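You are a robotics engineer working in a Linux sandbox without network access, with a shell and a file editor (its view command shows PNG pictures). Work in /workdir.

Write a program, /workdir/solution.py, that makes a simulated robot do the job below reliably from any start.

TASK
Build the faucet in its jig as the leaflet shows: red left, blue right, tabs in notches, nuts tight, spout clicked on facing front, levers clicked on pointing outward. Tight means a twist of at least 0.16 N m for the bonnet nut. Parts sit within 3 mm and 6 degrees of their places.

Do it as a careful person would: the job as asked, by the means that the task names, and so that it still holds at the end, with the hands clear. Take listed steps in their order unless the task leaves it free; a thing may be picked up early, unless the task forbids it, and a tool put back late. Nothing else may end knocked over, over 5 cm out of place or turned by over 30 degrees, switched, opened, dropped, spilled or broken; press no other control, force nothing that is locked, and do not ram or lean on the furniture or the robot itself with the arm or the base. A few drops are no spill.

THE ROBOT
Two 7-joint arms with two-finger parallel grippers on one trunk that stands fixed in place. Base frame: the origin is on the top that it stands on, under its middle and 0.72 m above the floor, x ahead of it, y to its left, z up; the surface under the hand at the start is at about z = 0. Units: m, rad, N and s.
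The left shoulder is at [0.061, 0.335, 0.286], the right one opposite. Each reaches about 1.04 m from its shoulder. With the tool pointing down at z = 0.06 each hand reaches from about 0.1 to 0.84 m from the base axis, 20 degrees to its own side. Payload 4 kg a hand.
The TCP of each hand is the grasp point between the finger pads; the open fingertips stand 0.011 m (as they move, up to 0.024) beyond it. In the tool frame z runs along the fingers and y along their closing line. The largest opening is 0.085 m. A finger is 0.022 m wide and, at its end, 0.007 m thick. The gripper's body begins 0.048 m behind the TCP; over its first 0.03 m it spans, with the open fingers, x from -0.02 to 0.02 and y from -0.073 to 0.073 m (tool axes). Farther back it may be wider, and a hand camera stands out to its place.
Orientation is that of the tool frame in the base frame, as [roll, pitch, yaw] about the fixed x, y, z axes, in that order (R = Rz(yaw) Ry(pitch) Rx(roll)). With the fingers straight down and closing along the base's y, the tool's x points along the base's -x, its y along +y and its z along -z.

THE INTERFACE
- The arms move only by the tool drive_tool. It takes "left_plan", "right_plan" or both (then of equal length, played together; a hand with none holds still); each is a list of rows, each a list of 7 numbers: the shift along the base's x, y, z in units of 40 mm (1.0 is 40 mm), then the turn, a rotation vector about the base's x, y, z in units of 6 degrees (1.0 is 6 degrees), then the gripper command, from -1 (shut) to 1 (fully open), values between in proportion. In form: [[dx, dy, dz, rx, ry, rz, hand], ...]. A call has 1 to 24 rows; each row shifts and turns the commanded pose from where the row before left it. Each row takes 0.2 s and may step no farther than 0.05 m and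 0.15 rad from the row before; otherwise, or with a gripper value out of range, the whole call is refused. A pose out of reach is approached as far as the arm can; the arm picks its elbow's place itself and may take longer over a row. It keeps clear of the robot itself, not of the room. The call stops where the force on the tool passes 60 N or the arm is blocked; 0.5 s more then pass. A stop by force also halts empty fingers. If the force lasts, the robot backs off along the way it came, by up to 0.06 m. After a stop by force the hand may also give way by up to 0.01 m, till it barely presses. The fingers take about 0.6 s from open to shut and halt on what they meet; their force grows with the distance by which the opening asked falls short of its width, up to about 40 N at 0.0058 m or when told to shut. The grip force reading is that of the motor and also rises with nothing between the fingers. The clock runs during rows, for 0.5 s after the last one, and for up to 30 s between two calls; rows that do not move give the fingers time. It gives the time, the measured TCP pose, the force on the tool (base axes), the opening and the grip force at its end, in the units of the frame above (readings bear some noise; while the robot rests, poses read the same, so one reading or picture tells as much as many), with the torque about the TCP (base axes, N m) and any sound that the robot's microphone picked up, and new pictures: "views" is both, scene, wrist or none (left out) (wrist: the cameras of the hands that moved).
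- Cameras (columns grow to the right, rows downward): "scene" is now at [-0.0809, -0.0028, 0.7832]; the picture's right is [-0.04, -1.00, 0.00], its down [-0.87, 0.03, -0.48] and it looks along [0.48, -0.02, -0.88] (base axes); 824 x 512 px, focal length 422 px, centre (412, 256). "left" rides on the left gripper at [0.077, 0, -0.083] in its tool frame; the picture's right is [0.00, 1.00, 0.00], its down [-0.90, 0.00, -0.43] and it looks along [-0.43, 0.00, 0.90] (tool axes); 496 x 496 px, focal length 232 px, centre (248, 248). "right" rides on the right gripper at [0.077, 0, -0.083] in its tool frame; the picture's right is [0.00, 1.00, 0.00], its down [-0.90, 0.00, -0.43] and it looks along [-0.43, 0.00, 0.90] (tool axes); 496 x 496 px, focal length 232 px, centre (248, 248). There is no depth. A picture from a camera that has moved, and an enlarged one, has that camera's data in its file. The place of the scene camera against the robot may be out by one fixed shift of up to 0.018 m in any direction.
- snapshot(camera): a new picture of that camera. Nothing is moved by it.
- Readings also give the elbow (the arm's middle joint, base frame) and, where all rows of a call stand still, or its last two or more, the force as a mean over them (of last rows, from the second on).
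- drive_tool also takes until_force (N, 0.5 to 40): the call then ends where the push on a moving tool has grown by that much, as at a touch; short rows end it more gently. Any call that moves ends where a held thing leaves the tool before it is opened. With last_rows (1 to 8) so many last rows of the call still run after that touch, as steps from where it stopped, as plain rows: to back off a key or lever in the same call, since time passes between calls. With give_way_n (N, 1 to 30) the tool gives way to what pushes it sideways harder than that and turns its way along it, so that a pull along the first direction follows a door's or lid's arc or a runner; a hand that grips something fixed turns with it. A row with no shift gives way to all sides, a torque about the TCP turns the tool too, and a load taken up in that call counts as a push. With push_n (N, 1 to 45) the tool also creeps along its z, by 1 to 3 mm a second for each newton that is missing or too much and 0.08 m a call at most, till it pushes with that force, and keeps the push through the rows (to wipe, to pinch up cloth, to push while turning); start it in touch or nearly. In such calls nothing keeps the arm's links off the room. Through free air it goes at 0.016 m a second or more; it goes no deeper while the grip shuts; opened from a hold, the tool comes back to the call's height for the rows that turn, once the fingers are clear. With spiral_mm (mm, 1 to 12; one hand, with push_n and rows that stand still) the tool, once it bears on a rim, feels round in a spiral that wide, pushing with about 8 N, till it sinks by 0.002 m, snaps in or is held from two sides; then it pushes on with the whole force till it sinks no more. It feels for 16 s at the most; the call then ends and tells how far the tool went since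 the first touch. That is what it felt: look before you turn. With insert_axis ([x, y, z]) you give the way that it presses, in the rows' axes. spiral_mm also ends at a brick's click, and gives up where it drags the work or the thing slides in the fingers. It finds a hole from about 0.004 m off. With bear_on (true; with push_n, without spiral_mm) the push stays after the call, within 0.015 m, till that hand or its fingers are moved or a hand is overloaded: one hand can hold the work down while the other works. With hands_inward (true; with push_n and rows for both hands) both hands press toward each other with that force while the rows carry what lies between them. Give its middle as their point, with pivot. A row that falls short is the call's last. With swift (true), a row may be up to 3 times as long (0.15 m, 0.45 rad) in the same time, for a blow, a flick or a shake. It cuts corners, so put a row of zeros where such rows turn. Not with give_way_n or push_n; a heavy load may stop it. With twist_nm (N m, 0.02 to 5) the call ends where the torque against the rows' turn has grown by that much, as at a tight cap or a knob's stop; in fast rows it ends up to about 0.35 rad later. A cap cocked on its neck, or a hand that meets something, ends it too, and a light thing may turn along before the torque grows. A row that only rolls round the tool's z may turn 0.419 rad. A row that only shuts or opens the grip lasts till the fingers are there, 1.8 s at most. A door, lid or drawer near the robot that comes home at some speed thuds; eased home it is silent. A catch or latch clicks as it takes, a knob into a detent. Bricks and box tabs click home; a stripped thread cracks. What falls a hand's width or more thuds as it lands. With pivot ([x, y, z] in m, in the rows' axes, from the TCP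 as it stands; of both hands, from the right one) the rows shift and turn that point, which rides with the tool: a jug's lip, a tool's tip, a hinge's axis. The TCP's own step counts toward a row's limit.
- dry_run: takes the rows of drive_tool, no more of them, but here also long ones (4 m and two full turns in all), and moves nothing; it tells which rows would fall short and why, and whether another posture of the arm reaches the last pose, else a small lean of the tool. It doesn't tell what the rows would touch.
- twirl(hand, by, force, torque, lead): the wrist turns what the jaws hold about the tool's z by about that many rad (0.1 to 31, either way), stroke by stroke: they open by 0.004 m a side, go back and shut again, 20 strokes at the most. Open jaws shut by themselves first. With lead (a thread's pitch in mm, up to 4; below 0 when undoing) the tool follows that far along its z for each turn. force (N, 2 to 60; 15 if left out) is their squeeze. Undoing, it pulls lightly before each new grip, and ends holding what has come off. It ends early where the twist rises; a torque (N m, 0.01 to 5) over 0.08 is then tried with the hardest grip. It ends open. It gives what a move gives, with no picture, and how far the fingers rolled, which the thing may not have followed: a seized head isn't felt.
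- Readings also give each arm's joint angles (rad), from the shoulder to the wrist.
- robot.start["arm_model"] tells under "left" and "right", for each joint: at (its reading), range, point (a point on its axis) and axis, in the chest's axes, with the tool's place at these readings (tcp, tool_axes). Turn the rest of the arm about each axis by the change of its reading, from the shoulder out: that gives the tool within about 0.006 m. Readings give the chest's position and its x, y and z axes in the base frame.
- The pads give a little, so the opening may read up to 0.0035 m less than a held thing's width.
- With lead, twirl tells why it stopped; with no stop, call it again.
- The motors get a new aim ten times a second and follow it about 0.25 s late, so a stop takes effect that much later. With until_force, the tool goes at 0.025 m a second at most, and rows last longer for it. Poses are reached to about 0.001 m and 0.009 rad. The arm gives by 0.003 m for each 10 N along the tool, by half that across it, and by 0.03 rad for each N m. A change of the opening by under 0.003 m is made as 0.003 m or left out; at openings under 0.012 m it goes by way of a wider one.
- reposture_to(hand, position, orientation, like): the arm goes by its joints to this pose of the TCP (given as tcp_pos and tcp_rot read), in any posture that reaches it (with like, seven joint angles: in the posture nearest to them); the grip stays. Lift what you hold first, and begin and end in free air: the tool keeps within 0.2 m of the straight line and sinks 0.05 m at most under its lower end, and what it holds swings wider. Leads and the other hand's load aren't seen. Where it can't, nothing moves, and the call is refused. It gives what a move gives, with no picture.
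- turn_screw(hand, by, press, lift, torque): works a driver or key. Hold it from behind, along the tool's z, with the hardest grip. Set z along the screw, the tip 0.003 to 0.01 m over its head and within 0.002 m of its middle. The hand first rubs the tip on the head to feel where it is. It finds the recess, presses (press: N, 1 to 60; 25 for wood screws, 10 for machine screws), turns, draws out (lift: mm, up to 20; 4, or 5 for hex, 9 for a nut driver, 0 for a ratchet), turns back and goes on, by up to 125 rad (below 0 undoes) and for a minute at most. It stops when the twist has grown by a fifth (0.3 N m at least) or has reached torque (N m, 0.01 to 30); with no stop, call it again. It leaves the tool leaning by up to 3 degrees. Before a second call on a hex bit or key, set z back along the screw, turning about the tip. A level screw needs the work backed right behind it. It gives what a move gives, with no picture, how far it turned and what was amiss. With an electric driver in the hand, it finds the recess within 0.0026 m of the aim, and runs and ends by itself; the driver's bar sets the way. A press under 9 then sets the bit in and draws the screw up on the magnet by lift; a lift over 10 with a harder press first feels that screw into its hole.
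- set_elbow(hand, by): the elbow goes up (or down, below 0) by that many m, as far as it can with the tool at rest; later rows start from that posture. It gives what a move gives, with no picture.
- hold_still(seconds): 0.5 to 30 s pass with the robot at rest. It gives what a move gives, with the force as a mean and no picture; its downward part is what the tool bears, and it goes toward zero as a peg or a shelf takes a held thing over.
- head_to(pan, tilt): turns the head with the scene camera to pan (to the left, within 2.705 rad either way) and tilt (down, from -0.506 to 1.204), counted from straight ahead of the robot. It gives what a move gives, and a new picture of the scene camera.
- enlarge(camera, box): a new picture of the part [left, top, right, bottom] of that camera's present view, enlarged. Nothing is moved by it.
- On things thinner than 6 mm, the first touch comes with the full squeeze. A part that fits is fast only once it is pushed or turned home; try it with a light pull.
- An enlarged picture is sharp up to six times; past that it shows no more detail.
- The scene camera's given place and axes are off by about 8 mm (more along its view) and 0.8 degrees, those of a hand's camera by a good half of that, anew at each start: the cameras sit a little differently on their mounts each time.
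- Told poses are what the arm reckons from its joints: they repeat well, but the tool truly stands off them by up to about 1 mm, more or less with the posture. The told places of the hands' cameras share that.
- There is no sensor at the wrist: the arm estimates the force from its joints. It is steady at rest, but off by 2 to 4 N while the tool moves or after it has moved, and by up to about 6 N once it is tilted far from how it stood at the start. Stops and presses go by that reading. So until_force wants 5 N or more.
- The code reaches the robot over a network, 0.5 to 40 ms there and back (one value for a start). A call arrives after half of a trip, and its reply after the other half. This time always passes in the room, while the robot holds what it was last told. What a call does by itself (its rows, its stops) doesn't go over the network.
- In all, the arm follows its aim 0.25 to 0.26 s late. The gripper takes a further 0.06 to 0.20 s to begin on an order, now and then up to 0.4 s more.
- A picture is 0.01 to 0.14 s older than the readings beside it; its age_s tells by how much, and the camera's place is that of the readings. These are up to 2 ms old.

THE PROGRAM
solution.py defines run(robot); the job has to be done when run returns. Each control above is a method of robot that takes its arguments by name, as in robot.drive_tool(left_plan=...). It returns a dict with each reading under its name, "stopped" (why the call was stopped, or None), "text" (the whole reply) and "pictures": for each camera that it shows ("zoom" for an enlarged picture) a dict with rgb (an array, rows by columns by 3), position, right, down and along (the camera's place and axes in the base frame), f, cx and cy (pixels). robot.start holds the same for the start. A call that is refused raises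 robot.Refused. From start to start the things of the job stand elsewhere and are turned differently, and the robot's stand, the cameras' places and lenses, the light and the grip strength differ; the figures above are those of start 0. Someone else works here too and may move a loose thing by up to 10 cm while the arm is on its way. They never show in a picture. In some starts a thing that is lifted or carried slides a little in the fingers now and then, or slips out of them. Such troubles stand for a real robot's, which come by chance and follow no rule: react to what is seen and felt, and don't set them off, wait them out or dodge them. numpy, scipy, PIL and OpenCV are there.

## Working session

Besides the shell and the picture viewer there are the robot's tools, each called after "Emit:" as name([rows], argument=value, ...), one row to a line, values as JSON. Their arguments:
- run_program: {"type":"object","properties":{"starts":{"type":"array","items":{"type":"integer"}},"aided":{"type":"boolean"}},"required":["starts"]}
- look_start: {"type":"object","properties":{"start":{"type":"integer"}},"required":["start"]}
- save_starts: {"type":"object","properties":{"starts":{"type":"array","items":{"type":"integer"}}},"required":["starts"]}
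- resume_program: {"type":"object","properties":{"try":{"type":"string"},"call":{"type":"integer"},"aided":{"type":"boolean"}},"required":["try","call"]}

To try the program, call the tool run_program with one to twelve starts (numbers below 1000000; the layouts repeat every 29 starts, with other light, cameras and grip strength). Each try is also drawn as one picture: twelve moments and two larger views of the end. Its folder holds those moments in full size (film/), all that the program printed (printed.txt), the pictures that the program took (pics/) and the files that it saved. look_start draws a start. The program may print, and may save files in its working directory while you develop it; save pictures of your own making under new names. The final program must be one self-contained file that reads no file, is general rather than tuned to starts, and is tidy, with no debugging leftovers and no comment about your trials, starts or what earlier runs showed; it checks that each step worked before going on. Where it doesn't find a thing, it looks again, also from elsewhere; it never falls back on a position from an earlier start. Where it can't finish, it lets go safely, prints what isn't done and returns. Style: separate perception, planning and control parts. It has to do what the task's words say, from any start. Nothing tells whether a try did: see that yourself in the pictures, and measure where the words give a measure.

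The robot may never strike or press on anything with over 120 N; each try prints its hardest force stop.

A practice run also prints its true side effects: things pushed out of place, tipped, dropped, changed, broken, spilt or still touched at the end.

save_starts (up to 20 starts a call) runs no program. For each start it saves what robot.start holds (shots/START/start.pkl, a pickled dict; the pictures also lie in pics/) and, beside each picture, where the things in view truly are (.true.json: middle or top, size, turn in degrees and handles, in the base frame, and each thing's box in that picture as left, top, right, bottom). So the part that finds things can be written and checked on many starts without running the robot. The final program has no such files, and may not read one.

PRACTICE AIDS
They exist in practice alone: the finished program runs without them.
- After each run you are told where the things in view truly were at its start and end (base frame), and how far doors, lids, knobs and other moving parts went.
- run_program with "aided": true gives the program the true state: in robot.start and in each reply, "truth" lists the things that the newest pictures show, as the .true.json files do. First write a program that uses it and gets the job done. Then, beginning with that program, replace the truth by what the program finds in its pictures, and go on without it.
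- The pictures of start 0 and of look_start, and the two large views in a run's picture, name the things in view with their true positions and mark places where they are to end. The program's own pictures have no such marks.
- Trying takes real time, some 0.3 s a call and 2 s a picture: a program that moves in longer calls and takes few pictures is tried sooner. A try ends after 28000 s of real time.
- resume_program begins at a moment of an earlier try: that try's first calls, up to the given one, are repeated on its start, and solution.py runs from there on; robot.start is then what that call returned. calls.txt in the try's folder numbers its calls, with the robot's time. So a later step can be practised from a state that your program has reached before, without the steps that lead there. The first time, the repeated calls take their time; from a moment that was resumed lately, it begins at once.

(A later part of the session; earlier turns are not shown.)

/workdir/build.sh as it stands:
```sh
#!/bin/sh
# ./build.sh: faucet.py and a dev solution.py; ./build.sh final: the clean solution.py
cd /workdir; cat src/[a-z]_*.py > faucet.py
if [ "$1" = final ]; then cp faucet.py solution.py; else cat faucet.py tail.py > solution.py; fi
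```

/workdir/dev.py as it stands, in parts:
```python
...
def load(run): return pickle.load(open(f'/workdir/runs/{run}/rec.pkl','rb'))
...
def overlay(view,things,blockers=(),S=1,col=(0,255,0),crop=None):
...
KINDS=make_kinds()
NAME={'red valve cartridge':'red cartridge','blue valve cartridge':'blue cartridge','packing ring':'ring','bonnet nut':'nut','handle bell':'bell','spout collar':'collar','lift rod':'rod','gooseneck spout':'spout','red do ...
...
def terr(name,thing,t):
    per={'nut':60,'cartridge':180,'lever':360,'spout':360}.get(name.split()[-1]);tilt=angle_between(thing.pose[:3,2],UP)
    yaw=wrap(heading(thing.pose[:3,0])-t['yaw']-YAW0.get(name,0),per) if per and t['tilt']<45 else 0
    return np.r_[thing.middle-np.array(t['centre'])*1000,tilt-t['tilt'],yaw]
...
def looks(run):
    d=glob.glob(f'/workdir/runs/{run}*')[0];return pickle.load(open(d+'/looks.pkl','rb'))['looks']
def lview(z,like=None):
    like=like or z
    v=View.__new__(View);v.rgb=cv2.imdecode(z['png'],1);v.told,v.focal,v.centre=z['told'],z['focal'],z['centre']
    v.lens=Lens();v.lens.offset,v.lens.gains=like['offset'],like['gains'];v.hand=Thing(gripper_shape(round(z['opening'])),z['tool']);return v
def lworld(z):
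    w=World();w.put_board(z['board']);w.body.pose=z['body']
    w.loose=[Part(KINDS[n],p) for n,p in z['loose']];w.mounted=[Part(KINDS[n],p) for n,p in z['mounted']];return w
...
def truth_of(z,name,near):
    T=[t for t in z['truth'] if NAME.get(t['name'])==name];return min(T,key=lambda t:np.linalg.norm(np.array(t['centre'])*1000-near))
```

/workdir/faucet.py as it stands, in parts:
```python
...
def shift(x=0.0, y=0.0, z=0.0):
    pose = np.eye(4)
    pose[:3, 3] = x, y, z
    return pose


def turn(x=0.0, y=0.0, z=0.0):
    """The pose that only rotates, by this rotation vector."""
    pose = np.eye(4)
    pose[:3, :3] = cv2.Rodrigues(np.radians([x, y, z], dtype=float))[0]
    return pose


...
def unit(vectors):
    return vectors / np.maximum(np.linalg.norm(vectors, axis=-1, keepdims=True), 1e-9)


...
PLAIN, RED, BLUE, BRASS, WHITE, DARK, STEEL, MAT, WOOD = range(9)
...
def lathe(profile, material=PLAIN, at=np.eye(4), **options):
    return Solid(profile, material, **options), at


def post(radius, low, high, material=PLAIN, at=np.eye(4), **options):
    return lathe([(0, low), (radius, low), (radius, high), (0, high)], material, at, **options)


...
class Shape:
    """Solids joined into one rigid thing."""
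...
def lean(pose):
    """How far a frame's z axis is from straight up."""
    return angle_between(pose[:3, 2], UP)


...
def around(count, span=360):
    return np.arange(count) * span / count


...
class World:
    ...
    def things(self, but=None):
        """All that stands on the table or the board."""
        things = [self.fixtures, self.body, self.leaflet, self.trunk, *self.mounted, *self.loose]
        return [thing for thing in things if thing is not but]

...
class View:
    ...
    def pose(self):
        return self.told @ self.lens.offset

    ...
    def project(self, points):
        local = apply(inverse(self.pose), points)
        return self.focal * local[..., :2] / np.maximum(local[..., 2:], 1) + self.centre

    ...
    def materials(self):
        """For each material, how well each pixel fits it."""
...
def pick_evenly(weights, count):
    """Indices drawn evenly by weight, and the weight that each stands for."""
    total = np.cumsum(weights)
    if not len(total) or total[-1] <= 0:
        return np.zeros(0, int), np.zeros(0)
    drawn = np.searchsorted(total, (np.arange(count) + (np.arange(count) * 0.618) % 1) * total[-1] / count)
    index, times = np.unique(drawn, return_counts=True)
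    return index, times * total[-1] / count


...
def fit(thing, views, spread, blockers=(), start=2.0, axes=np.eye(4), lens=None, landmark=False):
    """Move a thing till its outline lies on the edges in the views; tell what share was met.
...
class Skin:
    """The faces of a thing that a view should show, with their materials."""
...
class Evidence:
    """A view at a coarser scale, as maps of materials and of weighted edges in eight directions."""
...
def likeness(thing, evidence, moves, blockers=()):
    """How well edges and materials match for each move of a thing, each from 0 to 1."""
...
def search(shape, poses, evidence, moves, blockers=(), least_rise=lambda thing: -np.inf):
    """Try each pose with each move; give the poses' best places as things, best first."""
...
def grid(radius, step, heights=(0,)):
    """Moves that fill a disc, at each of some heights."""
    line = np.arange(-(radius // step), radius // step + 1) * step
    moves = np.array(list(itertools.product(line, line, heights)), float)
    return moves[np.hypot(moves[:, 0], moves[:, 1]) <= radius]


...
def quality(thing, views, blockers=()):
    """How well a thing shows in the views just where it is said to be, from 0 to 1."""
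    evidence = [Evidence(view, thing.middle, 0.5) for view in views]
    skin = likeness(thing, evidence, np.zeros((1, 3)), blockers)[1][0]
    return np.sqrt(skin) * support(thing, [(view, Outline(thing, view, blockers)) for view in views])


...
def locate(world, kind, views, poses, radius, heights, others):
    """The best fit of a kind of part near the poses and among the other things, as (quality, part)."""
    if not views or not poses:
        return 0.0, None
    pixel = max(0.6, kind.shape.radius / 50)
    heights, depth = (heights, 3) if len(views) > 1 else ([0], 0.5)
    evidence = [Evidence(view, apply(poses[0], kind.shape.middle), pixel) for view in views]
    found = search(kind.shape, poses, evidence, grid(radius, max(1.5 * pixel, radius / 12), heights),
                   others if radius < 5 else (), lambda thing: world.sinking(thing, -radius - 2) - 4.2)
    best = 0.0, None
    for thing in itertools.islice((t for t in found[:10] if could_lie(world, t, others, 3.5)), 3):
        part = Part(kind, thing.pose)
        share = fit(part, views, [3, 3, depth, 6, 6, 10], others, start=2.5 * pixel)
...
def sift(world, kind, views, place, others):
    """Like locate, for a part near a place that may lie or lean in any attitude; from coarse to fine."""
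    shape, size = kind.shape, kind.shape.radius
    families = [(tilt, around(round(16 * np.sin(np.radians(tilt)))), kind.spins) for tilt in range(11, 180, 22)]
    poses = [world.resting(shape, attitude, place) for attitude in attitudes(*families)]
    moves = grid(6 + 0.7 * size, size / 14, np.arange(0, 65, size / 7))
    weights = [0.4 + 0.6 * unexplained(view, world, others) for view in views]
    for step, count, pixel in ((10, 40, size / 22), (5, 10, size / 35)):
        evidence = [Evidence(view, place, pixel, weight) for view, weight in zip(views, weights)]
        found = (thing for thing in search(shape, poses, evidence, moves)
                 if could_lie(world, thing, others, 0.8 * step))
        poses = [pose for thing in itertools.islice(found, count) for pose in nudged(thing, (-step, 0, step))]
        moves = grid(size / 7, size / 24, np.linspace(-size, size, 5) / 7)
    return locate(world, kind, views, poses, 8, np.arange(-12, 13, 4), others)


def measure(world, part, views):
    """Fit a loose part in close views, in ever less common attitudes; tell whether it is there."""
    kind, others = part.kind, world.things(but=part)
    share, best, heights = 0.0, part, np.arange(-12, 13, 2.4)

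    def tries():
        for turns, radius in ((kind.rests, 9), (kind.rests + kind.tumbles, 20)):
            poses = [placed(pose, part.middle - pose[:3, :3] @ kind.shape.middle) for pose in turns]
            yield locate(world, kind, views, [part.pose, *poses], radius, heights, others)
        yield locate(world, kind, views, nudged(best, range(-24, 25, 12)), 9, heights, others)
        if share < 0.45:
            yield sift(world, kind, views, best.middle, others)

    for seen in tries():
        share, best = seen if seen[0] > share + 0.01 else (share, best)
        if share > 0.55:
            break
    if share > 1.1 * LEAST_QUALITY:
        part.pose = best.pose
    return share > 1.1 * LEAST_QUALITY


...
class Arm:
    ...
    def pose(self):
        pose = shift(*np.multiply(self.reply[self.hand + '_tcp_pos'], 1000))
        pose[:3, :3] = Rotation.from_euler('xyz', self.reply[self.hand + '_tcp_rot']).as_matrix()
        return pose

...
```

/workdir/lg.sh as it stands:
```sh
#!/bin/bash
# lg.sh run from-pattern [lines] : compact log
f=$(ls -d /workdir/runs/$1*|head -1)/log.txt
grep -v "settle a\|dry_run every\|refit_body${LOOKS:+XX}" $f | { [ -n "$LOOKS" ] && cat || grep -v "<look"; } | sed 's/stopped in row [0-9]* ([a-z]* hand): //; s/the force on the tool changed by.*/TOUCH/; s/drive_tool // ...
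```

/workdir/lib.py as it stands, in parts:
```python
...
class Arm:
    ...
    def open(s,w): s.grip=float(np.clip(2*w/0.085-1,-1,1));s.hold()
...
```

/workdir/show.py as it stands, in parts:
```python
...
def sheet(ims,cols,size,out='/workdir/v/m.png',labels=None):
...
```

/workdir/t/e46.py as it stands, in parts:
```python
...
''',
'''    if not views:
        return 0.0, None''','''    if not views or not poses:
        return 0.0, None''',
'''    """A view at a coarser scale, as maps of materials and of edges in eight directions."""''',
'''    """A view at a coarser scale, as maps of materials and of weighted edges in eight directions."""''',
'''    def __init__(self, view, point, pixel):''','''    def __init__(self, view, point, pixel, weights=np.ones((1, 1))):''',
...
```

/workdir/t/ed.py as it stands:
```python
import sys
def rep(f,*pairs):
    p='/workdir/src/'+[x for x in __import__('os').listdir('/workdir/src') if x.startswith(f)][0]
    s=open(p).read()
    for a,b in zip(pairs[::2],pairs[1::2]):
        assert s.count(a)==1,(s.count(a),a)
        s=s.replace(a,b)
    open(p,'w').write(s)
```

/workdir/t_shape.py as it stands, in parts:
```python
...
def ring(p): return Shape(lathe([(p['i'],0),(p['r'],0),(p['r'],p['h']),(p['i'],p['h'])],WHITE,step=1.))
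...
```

```bash
cd /workdir; for s in 139 152 131; do echo == $s; LOOKS=1 ./lg.sh "032*start$s" "fill spout" 3500 | sed '/fill left lever/,$d' | grep -A1 "plan_push\|<plan_step m\|HOOK\|SETBACK\|heard\|SLIP\|<take\|fit_in" | grep -v "^--\|make_safe\|<loc"| cut -c1-170 | head -24; done;  for s in 131 141; do echo == $s; LOOKS=1 ./lg.sh "032*start$s" "fill left bell" 3500 | sed '/fill lift/,$d' | grep  "plan_push\|<plan_step m\|HOOK\|SETBACK\|heard\|SLIP\|<take\|fill" | grep -v "^--\|make_safe\|<loc"| cut -c1-170 | head -24; done
```

```text
== 139
 888 <plan_step mounts True cost 0.73 w 20.8 lean 0.2 open 34.8 34.8 [339.1 58.4 103.9 0. 0. 0.1] [379. -61.4 177.7 -0.1 0.2 -89.4] 
 888 take
 894 <take opening 20.9 of 20.8 
 896 carry
 896 HOOK DROP after 263.4 [[339. 58. 134.]
 [339. 58. 268.]
 899 . {} t 1862.4 [378.7 -61.5 207.6] F [0.1 1.5 -4.1] w 29.3 None ['heard: thud, thud']
 900 . {} t 1863.2 [378.7 -61.5 207.8] F [0.1 1.4 -4.1] w 29.3 None ['heard: thud, thud']
 901 SLIP at [378.7 -61.5 207.8 -0.4 0.2 -89.4] in ['carry', 'travel', 'go', 'check']
 901 SETBACK carry the part slipped out of the fingers
== 152
1081 <plan_step mounts True cost 0.66 w 20.8 lean 0.18 open 34.8 34.8 [340. 58.8 104.1 -0. 0. -0.7] [379.3 -61.7 177.6 -0.2 0. -89.4] 
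1081 take
1088 <take opening 20.7 of 20.8 
1090 carry
1090 HOOK DROP after 189.74 [[341. 60. 134.]
 [341. 60. 267.]
1095 SLIP at [378.2 -63.8 266.4 -0.4 0.3 -89.5] in ['carry', 'travel', 'go', 'check']
1095 SETBACK carry the part slipped out of the fingers
== 131
 905 <plan_step mounts True cost 0.37 w 20.8 lean 0.13 open 34.8 34.8 [460.3 -58.3 104.8 -0. -0. 180. ] [420.8 61.3 178.3 -0. -0.1 90.4] 
 905 take
 912 <take opening 20.6 of 20.8 
 914 carry
 914 HOOK DROP after 175.58 [[462. -58. 136.]
 [462. -58. 267.]
 918 SLIP at [420. 60.8 267. 0. -0.1 90.5] in ['carry', 'travel', 'go', 'check']
 918 SETBACK carry the part slipped out of the fingers
 943 <plan_step mounts True cost 26.17 w 20.8 lean 0.13 open 34.8 34.8 [604.7 21.6 43. 16.2 -33.4 62. ] [420.7 82.3 152.6 -60. -0.5 90.3] 
 943 take
 950 <take opening 20.6 of 20.8 
 952 carry
 958 <fit_in_hand 2 0.52 change [0.1 -0.2 -0.2] [-0.6 -0. 0.2] ERR[0.3 0.3 -1.3 0.2 -0.1] (1.6s)
 958 insert
 979 <take opening 20.6 of 20.8 
 982 <hold_at miss [-0.4 -0.4 0.2] [0.1 0.2 0.1] 
 985 . {} t 1809.0 [420.6 61.2 178.7] F [-4.9 2.6 19.2] w 20.6 None ['heard: snap']
 985 bear aim [421.9 61.4 169.9] at [420.6 61.2 178.7] F [-4.9 2.6 19.2] 
== 131
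 575 fill left bell ==================== t 1092.3 cpu 259.86 wait 1495.88
 580 <plan_step mounts True cost 0.31 w 44.2 lean 0.12 open 58.2 58.2 [258.9 -28.1 47.1 -0. -0. 122. ] [472.1 61.6 99.1 -0. -0.1 150.6] 
 587 <take opening 44.4 of 44.2 
 611 fill right bell ==================== t 1143.0 cpu 271.43 wait 1567.79
 616 <plan_step mounts True cost 1.95 w 44.2 lean 0.13 open 58.2 58.2 [192.5 160.7 34.4 17.3 10. 120.1] [373.6 57.6 98.2 14. 14.1 135.4] 
 624 <take opening 44.4 of 44.2 
 626 HOOK DROP after 128.93 [[192. 161. 63.]
 628 . {} t 1167.5 [374.1 57.3 171.4] F [0.2 -1.8 -1.5] w 52.5 None ['heard: thud']
 630 SLIP at [373.7 57.4 171.4 13.8 14.1 135.5] in ['carry', 'travel', 'go', 'check']
 630 SETBACK carry the part slipped out of the fingers
 673 <plan_step mounts False cost 4.97 w 44.2 lean 2.0 open 58.2 58.2 [133.1 278.6 30.8 37.9 21.8 119.9] [481.3 216.5 30.9 -48. 0.2 89.8] 
 681 <take opening 44.4 of 44.2 
 686 . {} t 1275.3 [461.2 220.3 130.8] F [-3.3 0.9 -1.5] w 2.1 the held thing left the tool; the comma ['heard: thud']
 686 SLIP at [461.2 220.3 130.8 -43. 1.3 91.4] in ['set_down', 'travel', 'go', 'check']
 686 SETBACK set_down the part slipped out of the fingers
 687 . {} t 1277.3 [461. 220.5 302. ] F [-1.9 -0.3 -1.9] w 0.0 None ['heard: thud']
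== 141
 473 fill left bell ==================== t 943.6 cpu 205.44 wait 1366.49
 478 <plan_step mounts True cost 0.42 w 44.2 lean 0.2 open 53.2 58.2 [282.6 7.7 46.5 0. 0. 130.4] [471.5 61.8 98.4 0.2 0. 150.7] 
 485 <take opening 44.7 of 44.2 
 501 fill right bell ==================== t 983.4 cpu 213.62 wait 1417.5
 506 <plan_step mounts True cost 2.05 w 44.2 lean 0.2 open 58.2 58.2 [220.9 173.1 34.5 12.7 15.4 140.4] [372.9 58.1 97.7 14.2 14.3 135.5] 
 513 <take opening 44.1 of 44.2 
 515 HOOK DROP after 50.08 [[221. 173. 65.]
 518 SLIP at [221.1 173.4 169.4 12.7 15.3 140.4] in ['carry', 'travel', 'go', 'check']
 518 SETBACK carry the part slipped out of the fingers
 521 <take_easy_posture None [-1. 20. -45. 83. 14. 83. -43.] [420. 119.9 339.9 -0.2 0. 179.8] 
```

```bash
cd /workdir; cat > t/slips.py <<'E'
import glob,re,sys,numpy as np
for d in sorted(sum([glob.glob(f'/workdir/runs/{r}*') for r in sys.argv[1:]],[])):
    T={int(l.split()[0]):float(l.split()[1]) for l in open(d+'/calls.txt') if l.split()[0].isdigit()}
    hook=0;o=[];n=0
    for l in open(d+'/log.txt'):
        w=l.split()
        if len(w)<3: continue
        if w[1]=='fill': place=l.split('fill')[1].split('=')[0].split()[-1]
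        if w[1]=='<take': hook=0;c0=int(w[0]);n+=1
        if w[1]=='HOOK': hook=1
        if w[1]=='.': lw=re.search(r' w ([\d.]+)',l)[1],w[0]
        if w[1]=='SLIP' and not hook:
            z=l.split('[')[1].split()[2];o.append(f"{place}+{int(w[0])-c0}c z{float(z):.0f} w{lw[0] if lw[1]==w[0] else '?'}")
    if o: print(d[14:],n,'; '.join(o))
E
python t/slips.py 030 031 032
```

```text
030_start18 20 ring+4c z158 w0.0; collar+3c z75 w0.0
030_start49 17 lever+4c z130 w0.0; lever+3c z218 w0.0
030_start53 7 ring+4c z160 w0.0
030_start57 16 bell+3c z163 w0.0; lever+4c z255 w0.0
030_start68 17 bell+4c z171 w0.0
031_start101 30 bell+3c z171 w32.8; bell+4c z130 w0.0
031_start103 25 collar+2c z56 w?
031_start104 18 lever+3c z165 w0.0
031_start108 23 bell+3c z152 w0.0; spout+5c z202 w0.0; lever+2c z70 w0.0
031_start116 13 ring+4c z158 w0.0
031_start125 13 cartridge+4c z155 w0.0; nut+13c z340 w0.0
031_start128 26 ring+4c z158 w0.0
032_start131 28 bell+5c z131 w2.1; rod+3c z126 w0.0
032_start133 20 cartridge+3c z154 w0.0
032_start139 25 nut+2c z69 w0.0; nut+3c z67 w0.0; rod+4c z183 w0.0
032_start141 28 collar+4c z130 w0.0; rod+3c z179 w0.0
032_start145 22 nut+3c z163 w0.0
032_start152 34 ring+3c z162 w0.0; ring+10c z120 w14.4; ring+4c z161 w0.0; collar+1c z46 w?; collar+4c z131 w0.0; collar+4c z130 w0.0
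032_start154 41 cartridge+4c z191 w0.0; cartridge+3c z156 w0.0; nut+3c z163 w0.0; nut+2c z52 w0.0
```

```bash
cd /workdir/t; cat > e53.py <<'E'
from ed import rep
rep('a','''    that corner on. With `half`, only the side y > 0 is there.
    """

    def __init__(self, profile, material=PLAIN, sides=0, stretch=0.0, half=False, step=1.5):
        self.sides, self.stretch, self.half = sides, stretch, half
''','''    that corner on. With `half`, only the side y > 0 is there. Up to the radius `bore` it is always round.
    """

    def __init__(self, profile, material=PLAIN, sides=0, stretch=0.0, half=False, bore=0.0, step=1.5):
        self.sides, self.stretch, self.half, self.bore = sides, stretch, half, bore
''','''        grid[..., :2] = ring[:, :2] + np.maximum(stations[:, 0, None, None], 0.01) * ring[:, 2:]
''','''        radii = np.maximum(stations[:, 0, None, None], 0.01)
        grid[..., :2] = ring[:, :2] + radii * np.where(radii < self.bore, unit(ring[:, 2:]), ring[:, 2:])
''','''            radius = np.maximum(x, 0.5 * x + 0.866 * y)
''','''            radius = np.max([x, 0.5 * x + 0.866 * y, np.minimum(np.hypot(x, y), self.bore)], axis=0)
''')
rep('b','''    return Shape(lathe([(0, 13), (11, 13), (11, 0), (14.3, 0), (15.5, 1.2), (15.5, 15), (14.2, 16), (0, 16)],
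                       BRASS, sides=6),
                 post(5.55, 14, 16.05, DARK, step=1.0))
''','''    return Shape(lathe([(0, 14.2), (5.55, 14.2, BRASS), (12.7, 9.5), (12.7, 0), (14.6, 0), (15.5, 0.9),
                        (15.5, 15), (14.2, 16), (5.55, 16, DARK), (0, 16)], sides=6, bore=14, step=1.2))
''')
E
python e53.py; cd ..; ./build.sh; export OPENBLAS_NUM_THREADS=1 PYTHONPATH=$PYTHONPATH:/workdir:/workdir/t; cat > t/x.py <<'E'
from dev import *
N=pickle.load(open('t/nutinv.pkl','rb'));ims=[];k=KINDS['nut']
for s,i in [('130',88),('154',74),('130',97),('130',110),('154',83),('154',96)]:
    z=N[s,i];V=[lview(z),lview(N[s,i+1])];w=lworld(N[s,i+2])
    p=min([p for p in w.loose if p.kind is k],key=lambda p:np.linalg.norm(p.middle-N[s,i+2]['tool'][:3,3]));o=[]
    for P in (p.pose,p.pose@shift(z=16)@turn(x=180)):
        sc,q=locate(w,k,V,[P],5,np.arange(-4,5,2),w.things(but=p));o+=[round(sc,2),q.middle]
    print(s,i,*o)
    if i not in (88,74): ims+=[overlay(v,[q],S=2,crop=(p.middle,24)) for v in V]
sheet(ims,4,400)
E
python t/x.py
```

```text
130 88 0.72 [696.19  31.3   19.29] 0.27 [696.23  31.34  19.12]Traceback (most recent call last):
  File "/workdir/t/x.py", line 4, in <module>
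    z=N[s,i];V=[lview(z),lview(N[s,i+1])];w=lworld(N[s,i+2])
                                                   ~^^^^^^^
KeyError: ('154', 76)
```

```bash
cd /workdir; export OPENBLAS_NUM_THREADS=1 PYTHONPATH=$PYTHONPATH:/workdir:/workdir/t; sed -i "s/('154',74),//" t/x.py; python t/x.py
```

```text
130 88 0.72 [696.19  31.3   19.29] 0.27 [696.23  31.34  19.12]
130 97 0.41 [609.96  66.49  19.5 ] 0.36 [609.99  66.51  19.58]
130 110 0.46 [481.09 207.92   7.45] 0.39 [481.11 207.86   7.01]
154 83 0.45 [ 441.51 -165.24    7.08] 0.42 [ 441.49 -165.33    6.89]
154 96 0.5 [ 469.03 -207.34    7.78] 0.4 [ 469.1  -207.3     7.49]
```

View /workdir/v/m.png

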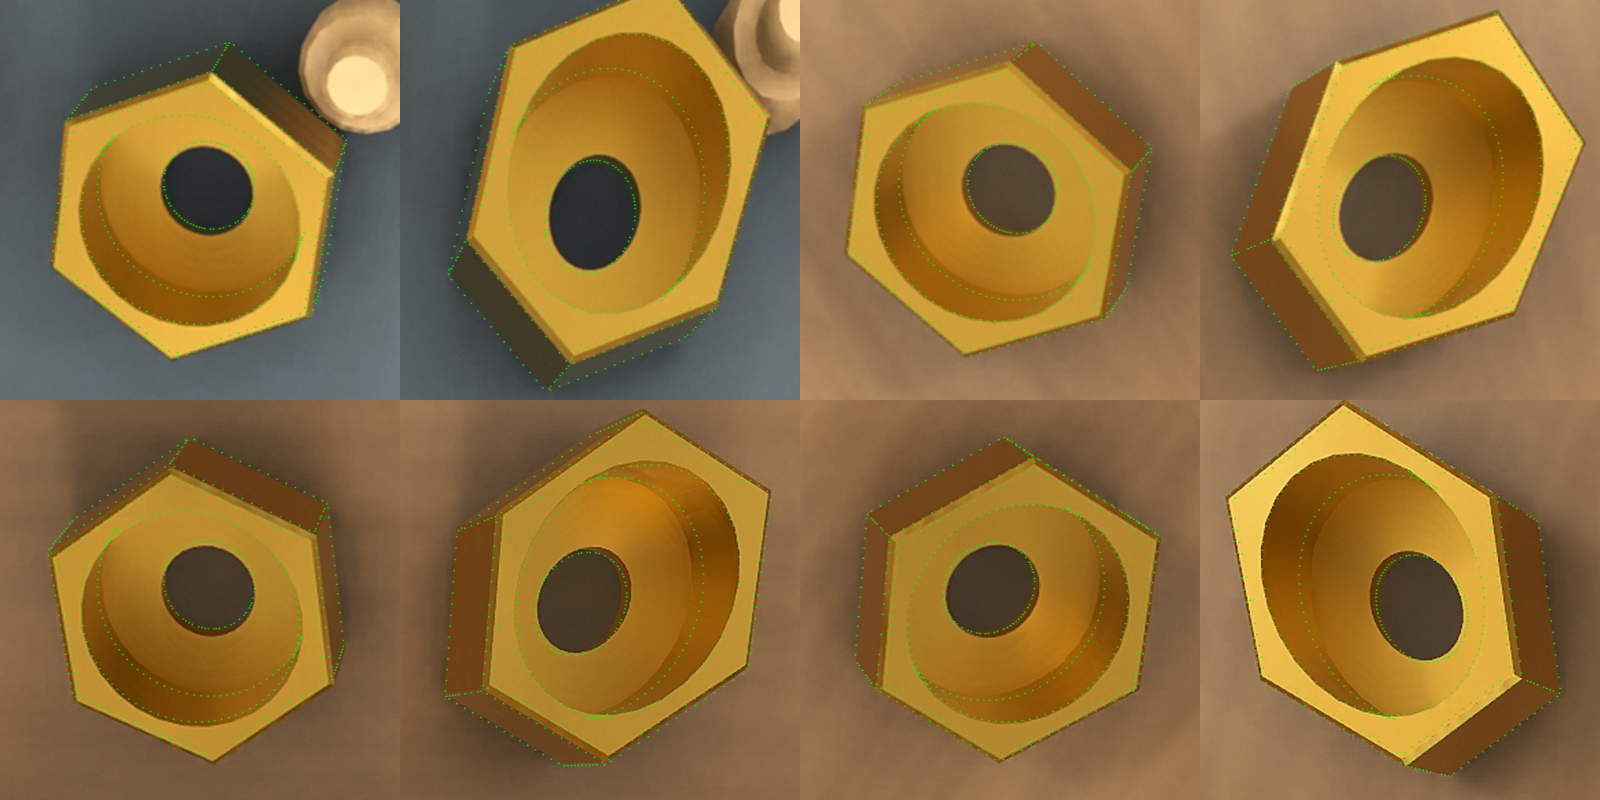

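```bash
cd /workdir/t; cat > e54.py <<'E'
from ed import rep
rep('b','''    return Shape(lathe([(0, 14.2), (5.55, 14.2, BRASS), (12.7, 9.5), (12.7, 0), (14.6, 0), (15.5, 0.9),
                        (15.5, 15), (14.2, 16), (5.55, 16, DARK), (0, 16)], sides=6, bore=14, step=1.2))
''','''    cup = [(0, 13.8), (5.6, 13.8, BRASS), (10.5, 13.3), (11.8, 12.6), (12.6, 11.3), (12.7, 0)]
    return Shape(lathe([*cup, (14.6, 0), (15.5, 1.1), (15.5, 15), (14.2, 16), (5.55, 16, DARK), (0, 16)],
                       sides=6, bore=14, step=1.2))
''')
E
python e54.py; cd ..; ./build.sh; export OPENBLAS_NUM_THREADS=1 PYTHONPATH=$PYTHONPATH:/workdir:/workdir/t; sed -i 's/o+=\[round(sc,2),q.middle\]/o+=[round(sc,2),round(support(q,[(v,Outline(q,v)) for v in V]),2),q.middle]/' t/x.py; python t/x.py
```

```text
130 88 0.7 0.69 [696.18  31.31  19.36] 0.3 0.47 [696.22  31.34  19.26]
130 97 0.41 0.49 [610.01  66.48  19.5 ] 0.42 0.66 [610.03  66.51  19.71]
130 110 0.45 0.52 [481.09 207.91   7.43] 0.44 0.67 [481.11 207.88   7.03]
154 83 0.46 0.49 [ 441.49 -165.26    7.11] 0.47 0.61 [ 441.49 -165.33    6.92]
154 96 0.49 0.58 [ 469.   -207.31    7.78] 0.47 0.72 [ 469.13 -207.32    7.51]
```

```bash
cd /workdir; export OPENBLAS_NUM_THREADS=1 PYTHONPATH=$PYTHONPATH:/workdir:/workdir/t; cat >> t/x.py <<'E'
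s=Skin(q,V[0]);print(np.bincount(s.materials,s.weights))
print(likeness(q,[Evidence(v,q.middle,.6) for v in V],np.zeros((1,3))), quality(q,V), quality(q,V,w.things(but=p)))
print(fit(q,V,[2,2,3,.05,.05,5],start=1.0),lean(q.pose))
sheet([(v.materials()[BRASS]*255).astype('u1')[...,None].repeat(3,2) for v in V],2,400)
E
python t/x.py
```

```text
130 88 0.7 0.69 [696.18  31.31  19.36] 0.3 0.47 [696.22  31.34  19.26]
130 97 0.41 0.49 [610.01  66.48  19.5 ] 0.42 0.66 [610.03  66.51  19.71]
130 110 0.45 0.52 [481.09 207.91   7.43] 0.44 0.67 [481.11 207.88   7.03]
154 83 0.46 0.49 [ 441.49 -165.26    7.11] 0.47 0.61 [ 441.49 -165.33    6.92]
154 96 0.49 0.58 [ 469.   -207.31    7.78] 0.47 0.72 [ 469.13 -207.32    7.51]
[ 22.98   0.     0.   850.22]
(array([0.74]), array([0.37])) 0.4379663849106786 0.4379663849106786
0.7668773762317148 179.4280050779685
```

```bash
cd /workdir/t; cat > e55.py <<'E'
from ed import rep
rep('c','''    drawn = np.searchsorted(total, (np.arange(count) + (np.arange(count) * 0.618) % 1) * total[-1] / count)
    index, times = np.unique(drawn, return_counts=True)
''','''    marks = (np.arange(count) + (np.arange(count) * 0.618) % 1) * total[-1] / count
    index, times = np.unique(np.searchsorted(total, marks, side='right'), return_counts=True)
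''','''    if not views or not poses:
        return 0.0, None
''','''    if not views or not poses:
        return 0.0, None
''','''    shape, size = kind.shape, kind.shape.radius
    families = [(tilt, around(round(16 * np.sin(np.radians(tilt)))), kind.spins) for tilt in range(11, 180, 22)]
''','''    if not views:
        return 0.0, None
    shape, size, tilts = kind.shape, kind.shape.radius, range(11, 180, 22)
    families = [(tilt, around(round(16 * np.sin(np.radians(tilt)))), kind.spins) for tilt in tilts]
''')
E
python e55.py; cd ..; ./build.sh; export OPENBLAS_NUM_THREADS=1 PYTHONPATH=$PYTHONPATH:/workdir:/workdir/t; python t/x.py; cat > t/inv.py <<'E'
"""list inspects of parts that truly lie in unusual attitudes"""
from dev import *
out={}
for d in sorted(glob.glob('runs/03[012]*')):
    L=looks(d[5:]);k=0;seen=set()
    while k<len(L)-2:
        z=L[k]
        if z['tag'][1]!='inspect' or L[k+1]['tag'][1]!='inspect': k+=1;continue
        V=[lview(L[k]),lview(L[k+1])];w=lworld(z);c=np.array(V[0].rgb.shape[1::-1])/2
        p=min(w.loose,key=lambda p:sum(np.linalg.norm(v.project(p.middle)-c) for v in V))
        try: t=truth_of(L[k+1],p.kind.name,p.middle)
        except ValueError: t=None
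        if t and np.linalg.norm(np.array(t['centre'])*1000-p.middle)<30 and t['tilt']>40 and (p.kind.name,t['tilt']//8) not in seen:
            seen.add((p.kind.name,t['tilt']//8));out[d[5:],k]=(L[k],L[k+1],w.loose.index(p),t)
        k+=2
pickle.dump(out,open('t/odd.pkl','wb'));print(len(out))
E
python t/inv.py
```

```text
130 88 0.7 0.69 [696.18  31.31  19.36] 0.45 0.47 [696.22  31.34  19.26]
130 97 0.41 0.49 [610.01  66.48  19.5 ] 0.65 0.66 [610.03  66.51  19.71]
130 110 0.45 0.52 [481.09 207.91   7.43] 0.7 0.67 [481.11 207.88   7.03]
154 83 0.46 0.49 [ 441.49 -165.26    7.11] 0.75 0.61 [ 441.49 -165.33    6.92]
154 96 0.49 0.58 [ 469.   -207.31    7.78] 0.74 0.72 [ 469.13 -207.32    7.51]
[  0.    0.    0.  873.2]
(array([0.74]), array([0.93])) 0.6946943396773725 0.6946943396773725
0.7668773762317148 179.4280050779685
98
```

```bash
cd /workdir; export OPENBLAS_NUM_THREADS=1 PYTHONPATH=$PYTHONPATH:/workdir:/workdir/t; sed -i 's/        if share > 0.55:/        if share > 0.6:/' src/c_perception.py; ./build.sh; cat > t/t_odd.py <<'E'
from dev import *
import faucet
O=pickle.load(open('t/odd.pkl','rb'))
def run_case(key):
    a,b,i,t=O[key];V=[lview(a),lview(b)];w=lworld(a);p=w.loose[i];ok=measure(w,p,V)
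    return w,p,V,ok,quality(p,V,w.things(but=p)),terr(p.kind.name,p,t)
if __name__=='__main__':
    R={}
    for key in sorted(O)[int(sys.argv[1])::2]:
        if sys.argv[2:] and NAME[O[key][3]['name']].split()[-1] not in sys.argv[2:]: continue
        w,p,V,ok,q,e=run_case(key);R[key]=(p.kind.name,p.pose,ok,q,e,O[key][3]['tilt'])
    pickle.dump(R,open(f't/odd_r{sys.argv[1]}.pkl','wb'))
E
cat > t/odd_show.py <<'E'
from dev import *
R=pickle.load(open('t/odd_r0.pkl','rb'))|pickle.load(open('t/odd_r1.pkl','rb'))
if __name__=='__main__':
  for kind in ['cartridge','ring','nut','bell','collar','rod','spout','lever']:
    r=sorted([(v[5],round(v[3],2),k,v) for k,v in R.items() if v[0].endswith(kind)],key=lambda x:x[:2])
    print(kind,' '.join(f'{t}:{q}' for t,q,k,v in r))
    for t,q,k,v in r:
        if not v[2] or np.abs(v[4][:3]).max()>3 or abs(v[4][3])>6 and kind!='ring': print('   BAD',k,t,q,v[2],v[4].round(1))
E
time (python t/t_odd.py 0 & python t/t_odd.py 1; wait); python t/odd_show.py
```

```text
cartridge 81:0.46 90:0.37 90:0.39 90:0.39 90:0.42 90:0.47 90:0.49 90:0.49 90:0.5 90:0.51 90:0.51 90:0.52 90:0.52 90:0.52 90:0.53 90:0.53 90:0.54 90:0.54 90:0.55 90:0.55 90:0.55 90:0.56 90:0.56 90:0.56 90:0.57 90:0.58 90:0.58 90:0.59 90:0.59 90:0.6 90:0.6
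ring 42:0.72 180:0.85 180:0.85 180:0.88
nut 90:0.53 90:0.55 90:0.69 161:0.57 162:0.58 180:0.63 180:0.68 180:0.7
bell 94:0.35 94:0.4 94:0.45 94:0.57 114:0.28
collar 104:0.38 104:0.42 104:0.44 104:0.45 104:0.51
rod 86:0.39 86:0.39 86:0.4 86:0.41 86:0.42 86:0.43 86:0.44 86:0.44 86:0.47 86:0.47 86:0.48 86:0.49 86:0.5 97:0.39
spout 44:0.38 44:0.48 47:0.48 90:0.31 90:0.44 90:0.5 91:0.43 91:0.45 91:0.53 91:0.55 91:0.56 93:0.58 95:0.58 96:0.53 99:0.43 100:0.55 102:0.43
lever 51:0.53 90:0.39 90:0.39 90:0.4 90:0.41 90:0.42 90:0.44 90:0.45 90:0.46 90:0.48 90:0.53 170:0.37 178:0.37 178:0.41
real	7m39.944s
user	9m23.822s
sys	0m1.376s
```

```bash
cd /workdir; awk '$1>=891 && $1<=926' runs/032_start150/log.txt | grep -v "<look\|dry_run" | cut -c1-200 | sed 's/  */ /g'; grep -B6 "SETBACK take the fingers did" runs/032_start139/log.txt | cut -c1-200 | sed 's/  */ /g'; awk '$1>=655 && $1<=690' runs/032_start140/log.txt | grep -v "dry_run\|settle" | cut -c1-200 | sed 's/  */ /g'
```

```text
 891 <plan_step mounts False cost 11.89 w 4.4 lean 84.59 open 18.4 18.4 [521.1 -24.3 38.9 -0.2 5.4 182.5] [247.6 -57.8 38.6 -4. 3.7 227.5] (23.5s)
 891 take
 892 grip 18.2
 895 <quality 0.38 [ 546.7 -23.8 14.4 84.6 -128.5] ERR[-0.1 -0.5 1.1 -1.4 0. ] 
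 896 settle asked [-0.3 -1. 0.2] [ 0. 0. -0.] got [-1.2 -0.9 0. ] [ 0. -0.1 -0. ] lag [-0.8 0.5 -0.5] [ 0.2 -0. -0. ]
 897 . drive_tool {'until_force': 9} t 1443.1 [519.9 -24.8 38. ] F [-0.7 0.6 1.3] w 18.2 None 
 898 settle asked [ 1.1 -0.2 0.9] [ 0. 0. -0.] got [1.9 0. 1.7] [-0.1 -0.1 0. ] lag [-0.1 0.8 -0.3] [ 0.1 -0. -0. ]
 899 settle asked [-0.6 -0.1 -0.6] [ 0. 0. -0.] got [-1.4 0. -1.4] [ 0.1 0.1 -0. ] lag [-0.8 0.9 -1.1] [ 0.2 0.1 -0. ]
 900 grip 0.0
 902 SETBACK take the fingers did not close on the part
 902 make_safe
 902 inspect
 908 <locate rod 0.46 [ 548.7 -28.9 16.8 86.3 -100.2] ERR[ 0.3 -0.8 2.3 0.3 0. ] 
 908 <locate rod 0.46 [548.7 -28.8 17.2 86.7 -97.6] ERR[ 0.2 -0.8 2.4 0.7 0. ] 
 908 <locate rod 0.47 [548.7 -28.8 17.3 86.7 -91.6] ERR[ 0.2 -0.7 2.5 0.7 0. ] (1.4s)
 909 <plan_step mounts False cost 13.93 w 4.4 lean 86.74 open 18.4 18.4 [522.3 -32.9 40.7 -0.5 3.2 188.8] [250.9 -65.6 38.2 -0.5 3.2 188.8] (25.2s)
 909 take
 910 grip 18.5
 913 <quality 0.37 [549.2 -28.9 17.1 86.6 -92. ] ERR[ 0.8 -1. 2.5 0.6 0. ] 
 914 settle asked [ 1.4 -0.5 0.8] [-0. 0. -0.] got [1.4 0. 1.2] [ 0. -0. -0.1] lag [-0.7 0.8 -0.4] [ 0.2 0.1 -0.3]
 915 . drive_tool {'until_force': 9} t 1490.1 [523. -32.6 40.6] F [-0.2 1.4 0.9] w 18.5 None 
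 916 grip 0.0
 918 SETBACK take the fingers did not close on the part
 918 make_safe
 918 inspect
 925 <locate rod 0.4 [ 548.8 -24.2 14.2 83.3 -101.7] ERR[ 0.2 0.3 1.7 -2.7 0. ] 
 925 <locate rod 0.48 [ 549.2 -25.5 16.8 86.1 -120.7] ERR[ 0.3 -0. 2.4 0.1 0. ] 
 925 <locate rod 0.47 [549.3 -25.7 16.7 85.8 148.1] ERR[ 0.4 -0.1 2.5 -0.2 0. ] (1.2s)
 926 <plan_step mounts False cost 15.49 w 13.6 lean 86.13 open 22.6 27.6 [487.8 -27.9 41.5 -0.7 18.9 182.3] [254.1 -50.9 39. 13.9 -12.8 47.3] (24.3s)
 926 take
 342 settle asked [-2.1 -1.6 0.1] [-0. 0. -0.] got [-2.3 -1.2 -0.2] [-0.1 0. 0. ] lag [-0.2 0.4 -0.3] [-0.1 0. 0. ]
 343 . drive_tool {'until_force': 9} t 570.4 [187.2 -20.2 34.5] F [0.3 0.5 3.1] w 37.6 None 
 344 settle asked [ 0.4 -0.2 2.7] [-0. 0. -0.] got [-0.2 -0.3 0.8] [-0.1 0. 0. ] lag [-1. 0.2 -0.6] [-0.1 0. 0. ]
 345 settle asked [0.4 0.1 1.3] [-0. 0. -0.] got [1.2 0.2 1. ] [ 0.1 -0. -0. ] lag [-0.2 0.3 -1. ] [ 0. 0. -0.]
 346 settle asked [-0.4 -0.1 0.5] [-0. 0. -0.] got [0. 0.3 1. ] [0. 0. 0.] lag [ 0.1 0.7 -0.5] [ 0. 0. -0.]
 347 grip 0.0
 349 SETBACK take the fingers did not close on the part
 655 . drive_tool {'until_force': 6} t 1213.8 [377.8 -39.5 148.2] F [ 1.2 -2.2 3. ] w 13.1 stopped in row 8 (right hand): the force on the tool changed by as muc 
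 655 <push_on at [0.3 0.2 0.2 0. ] 
 655 drive_home
 657 examine
 661 <look 142 [ 378.6 -60.7 204.6 0.3 0.5 -149.9] 
 663 <look 143 [ 283.3 -108.7 204.9 0.3 0.2 -119.8] 
 663 <refit_body 0.64 [380. -62. 0.2 0.1 0.8] 
 663 <locate rod 0.31 [379.9 -42.4 71.5 0. -28.7] ERR[-1.1 -1.4 7.5 -4. 0. ] 
 663 <examine True off place [3.6 7.3 0.1 0. ] fast False ERR[-1.1 -1.4 7.5 -4. 0. ] (11.8s)
 663 rework
 664 take
 665 grip 27.6
 668 <look 144 [ 380. -42.4 200.5 -0.1 0.5 -133.5] 
 668 <quality 0.13 [379. -43.3 71.6 0.4 -28.7] ERR[-1.9 -2.6 7.6 -3.6 0. ] 
 670 . drive_tool {'until_force': 9} t 1240.2 [379.5 -43.6 155.5] F [ 1.9 -1.2 2.9] w 27.6 None 
 672 grip 13.7
 672 <take opening 13.7 of 13.6 
 674 <hold_at miss [ 0.2 -0.5 -0.2] [-0.5 -0.2 0. ] 
 675 . drive_tool {'until_force': 6} t 1244.5 [379.4 -37.7 155.2] F [ 0.6 -2. 3.2] w 13.1 stopped in row 3 (right hand): the force on the tool changed by as muc 
 675 <push_on at [0.8 7.3 0.6 0. ] 
 675 drive_home
 677 examine
 681 <look 145 [ 379.6 -61.6 221. 0.5 0. -150. ] 
 683 <look 146 [ 331.1 -157.5 221.3 0.6 -0.4 -180.1] 
 683 <refit_body 0.67 [379.9 -62. 0.2 0.1 0.7] 
 683 <locate rod 0.59 [378.1 -35.4 64.7 3.1 -29.5] ERR[ 0.3 2.6 0.6 -0.9 0. ] 
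 683 <examine True off place [3.5 0.4 3.2 0. ] fast False ERR[ 0.3 2.6 0.6 -0.9 0. ] (12.1s)
 683 rework
 684 take
 685 grip 27.9
 688 <look 147 [ 384.9 -35.8 193.3 0.5 3.4 -134.8] 
 688 <quality 0.58 [378. -35.8 64.7 3. -29.4] ERR[ 0.1 2.4 0.6 -1. 0. ] 
 690 . drive_tool {'until_force': 9} t 1271.9 [382.5 -35.4 148.1] F [ 0.9 -0.8 2.7] w 27.9 None 
```

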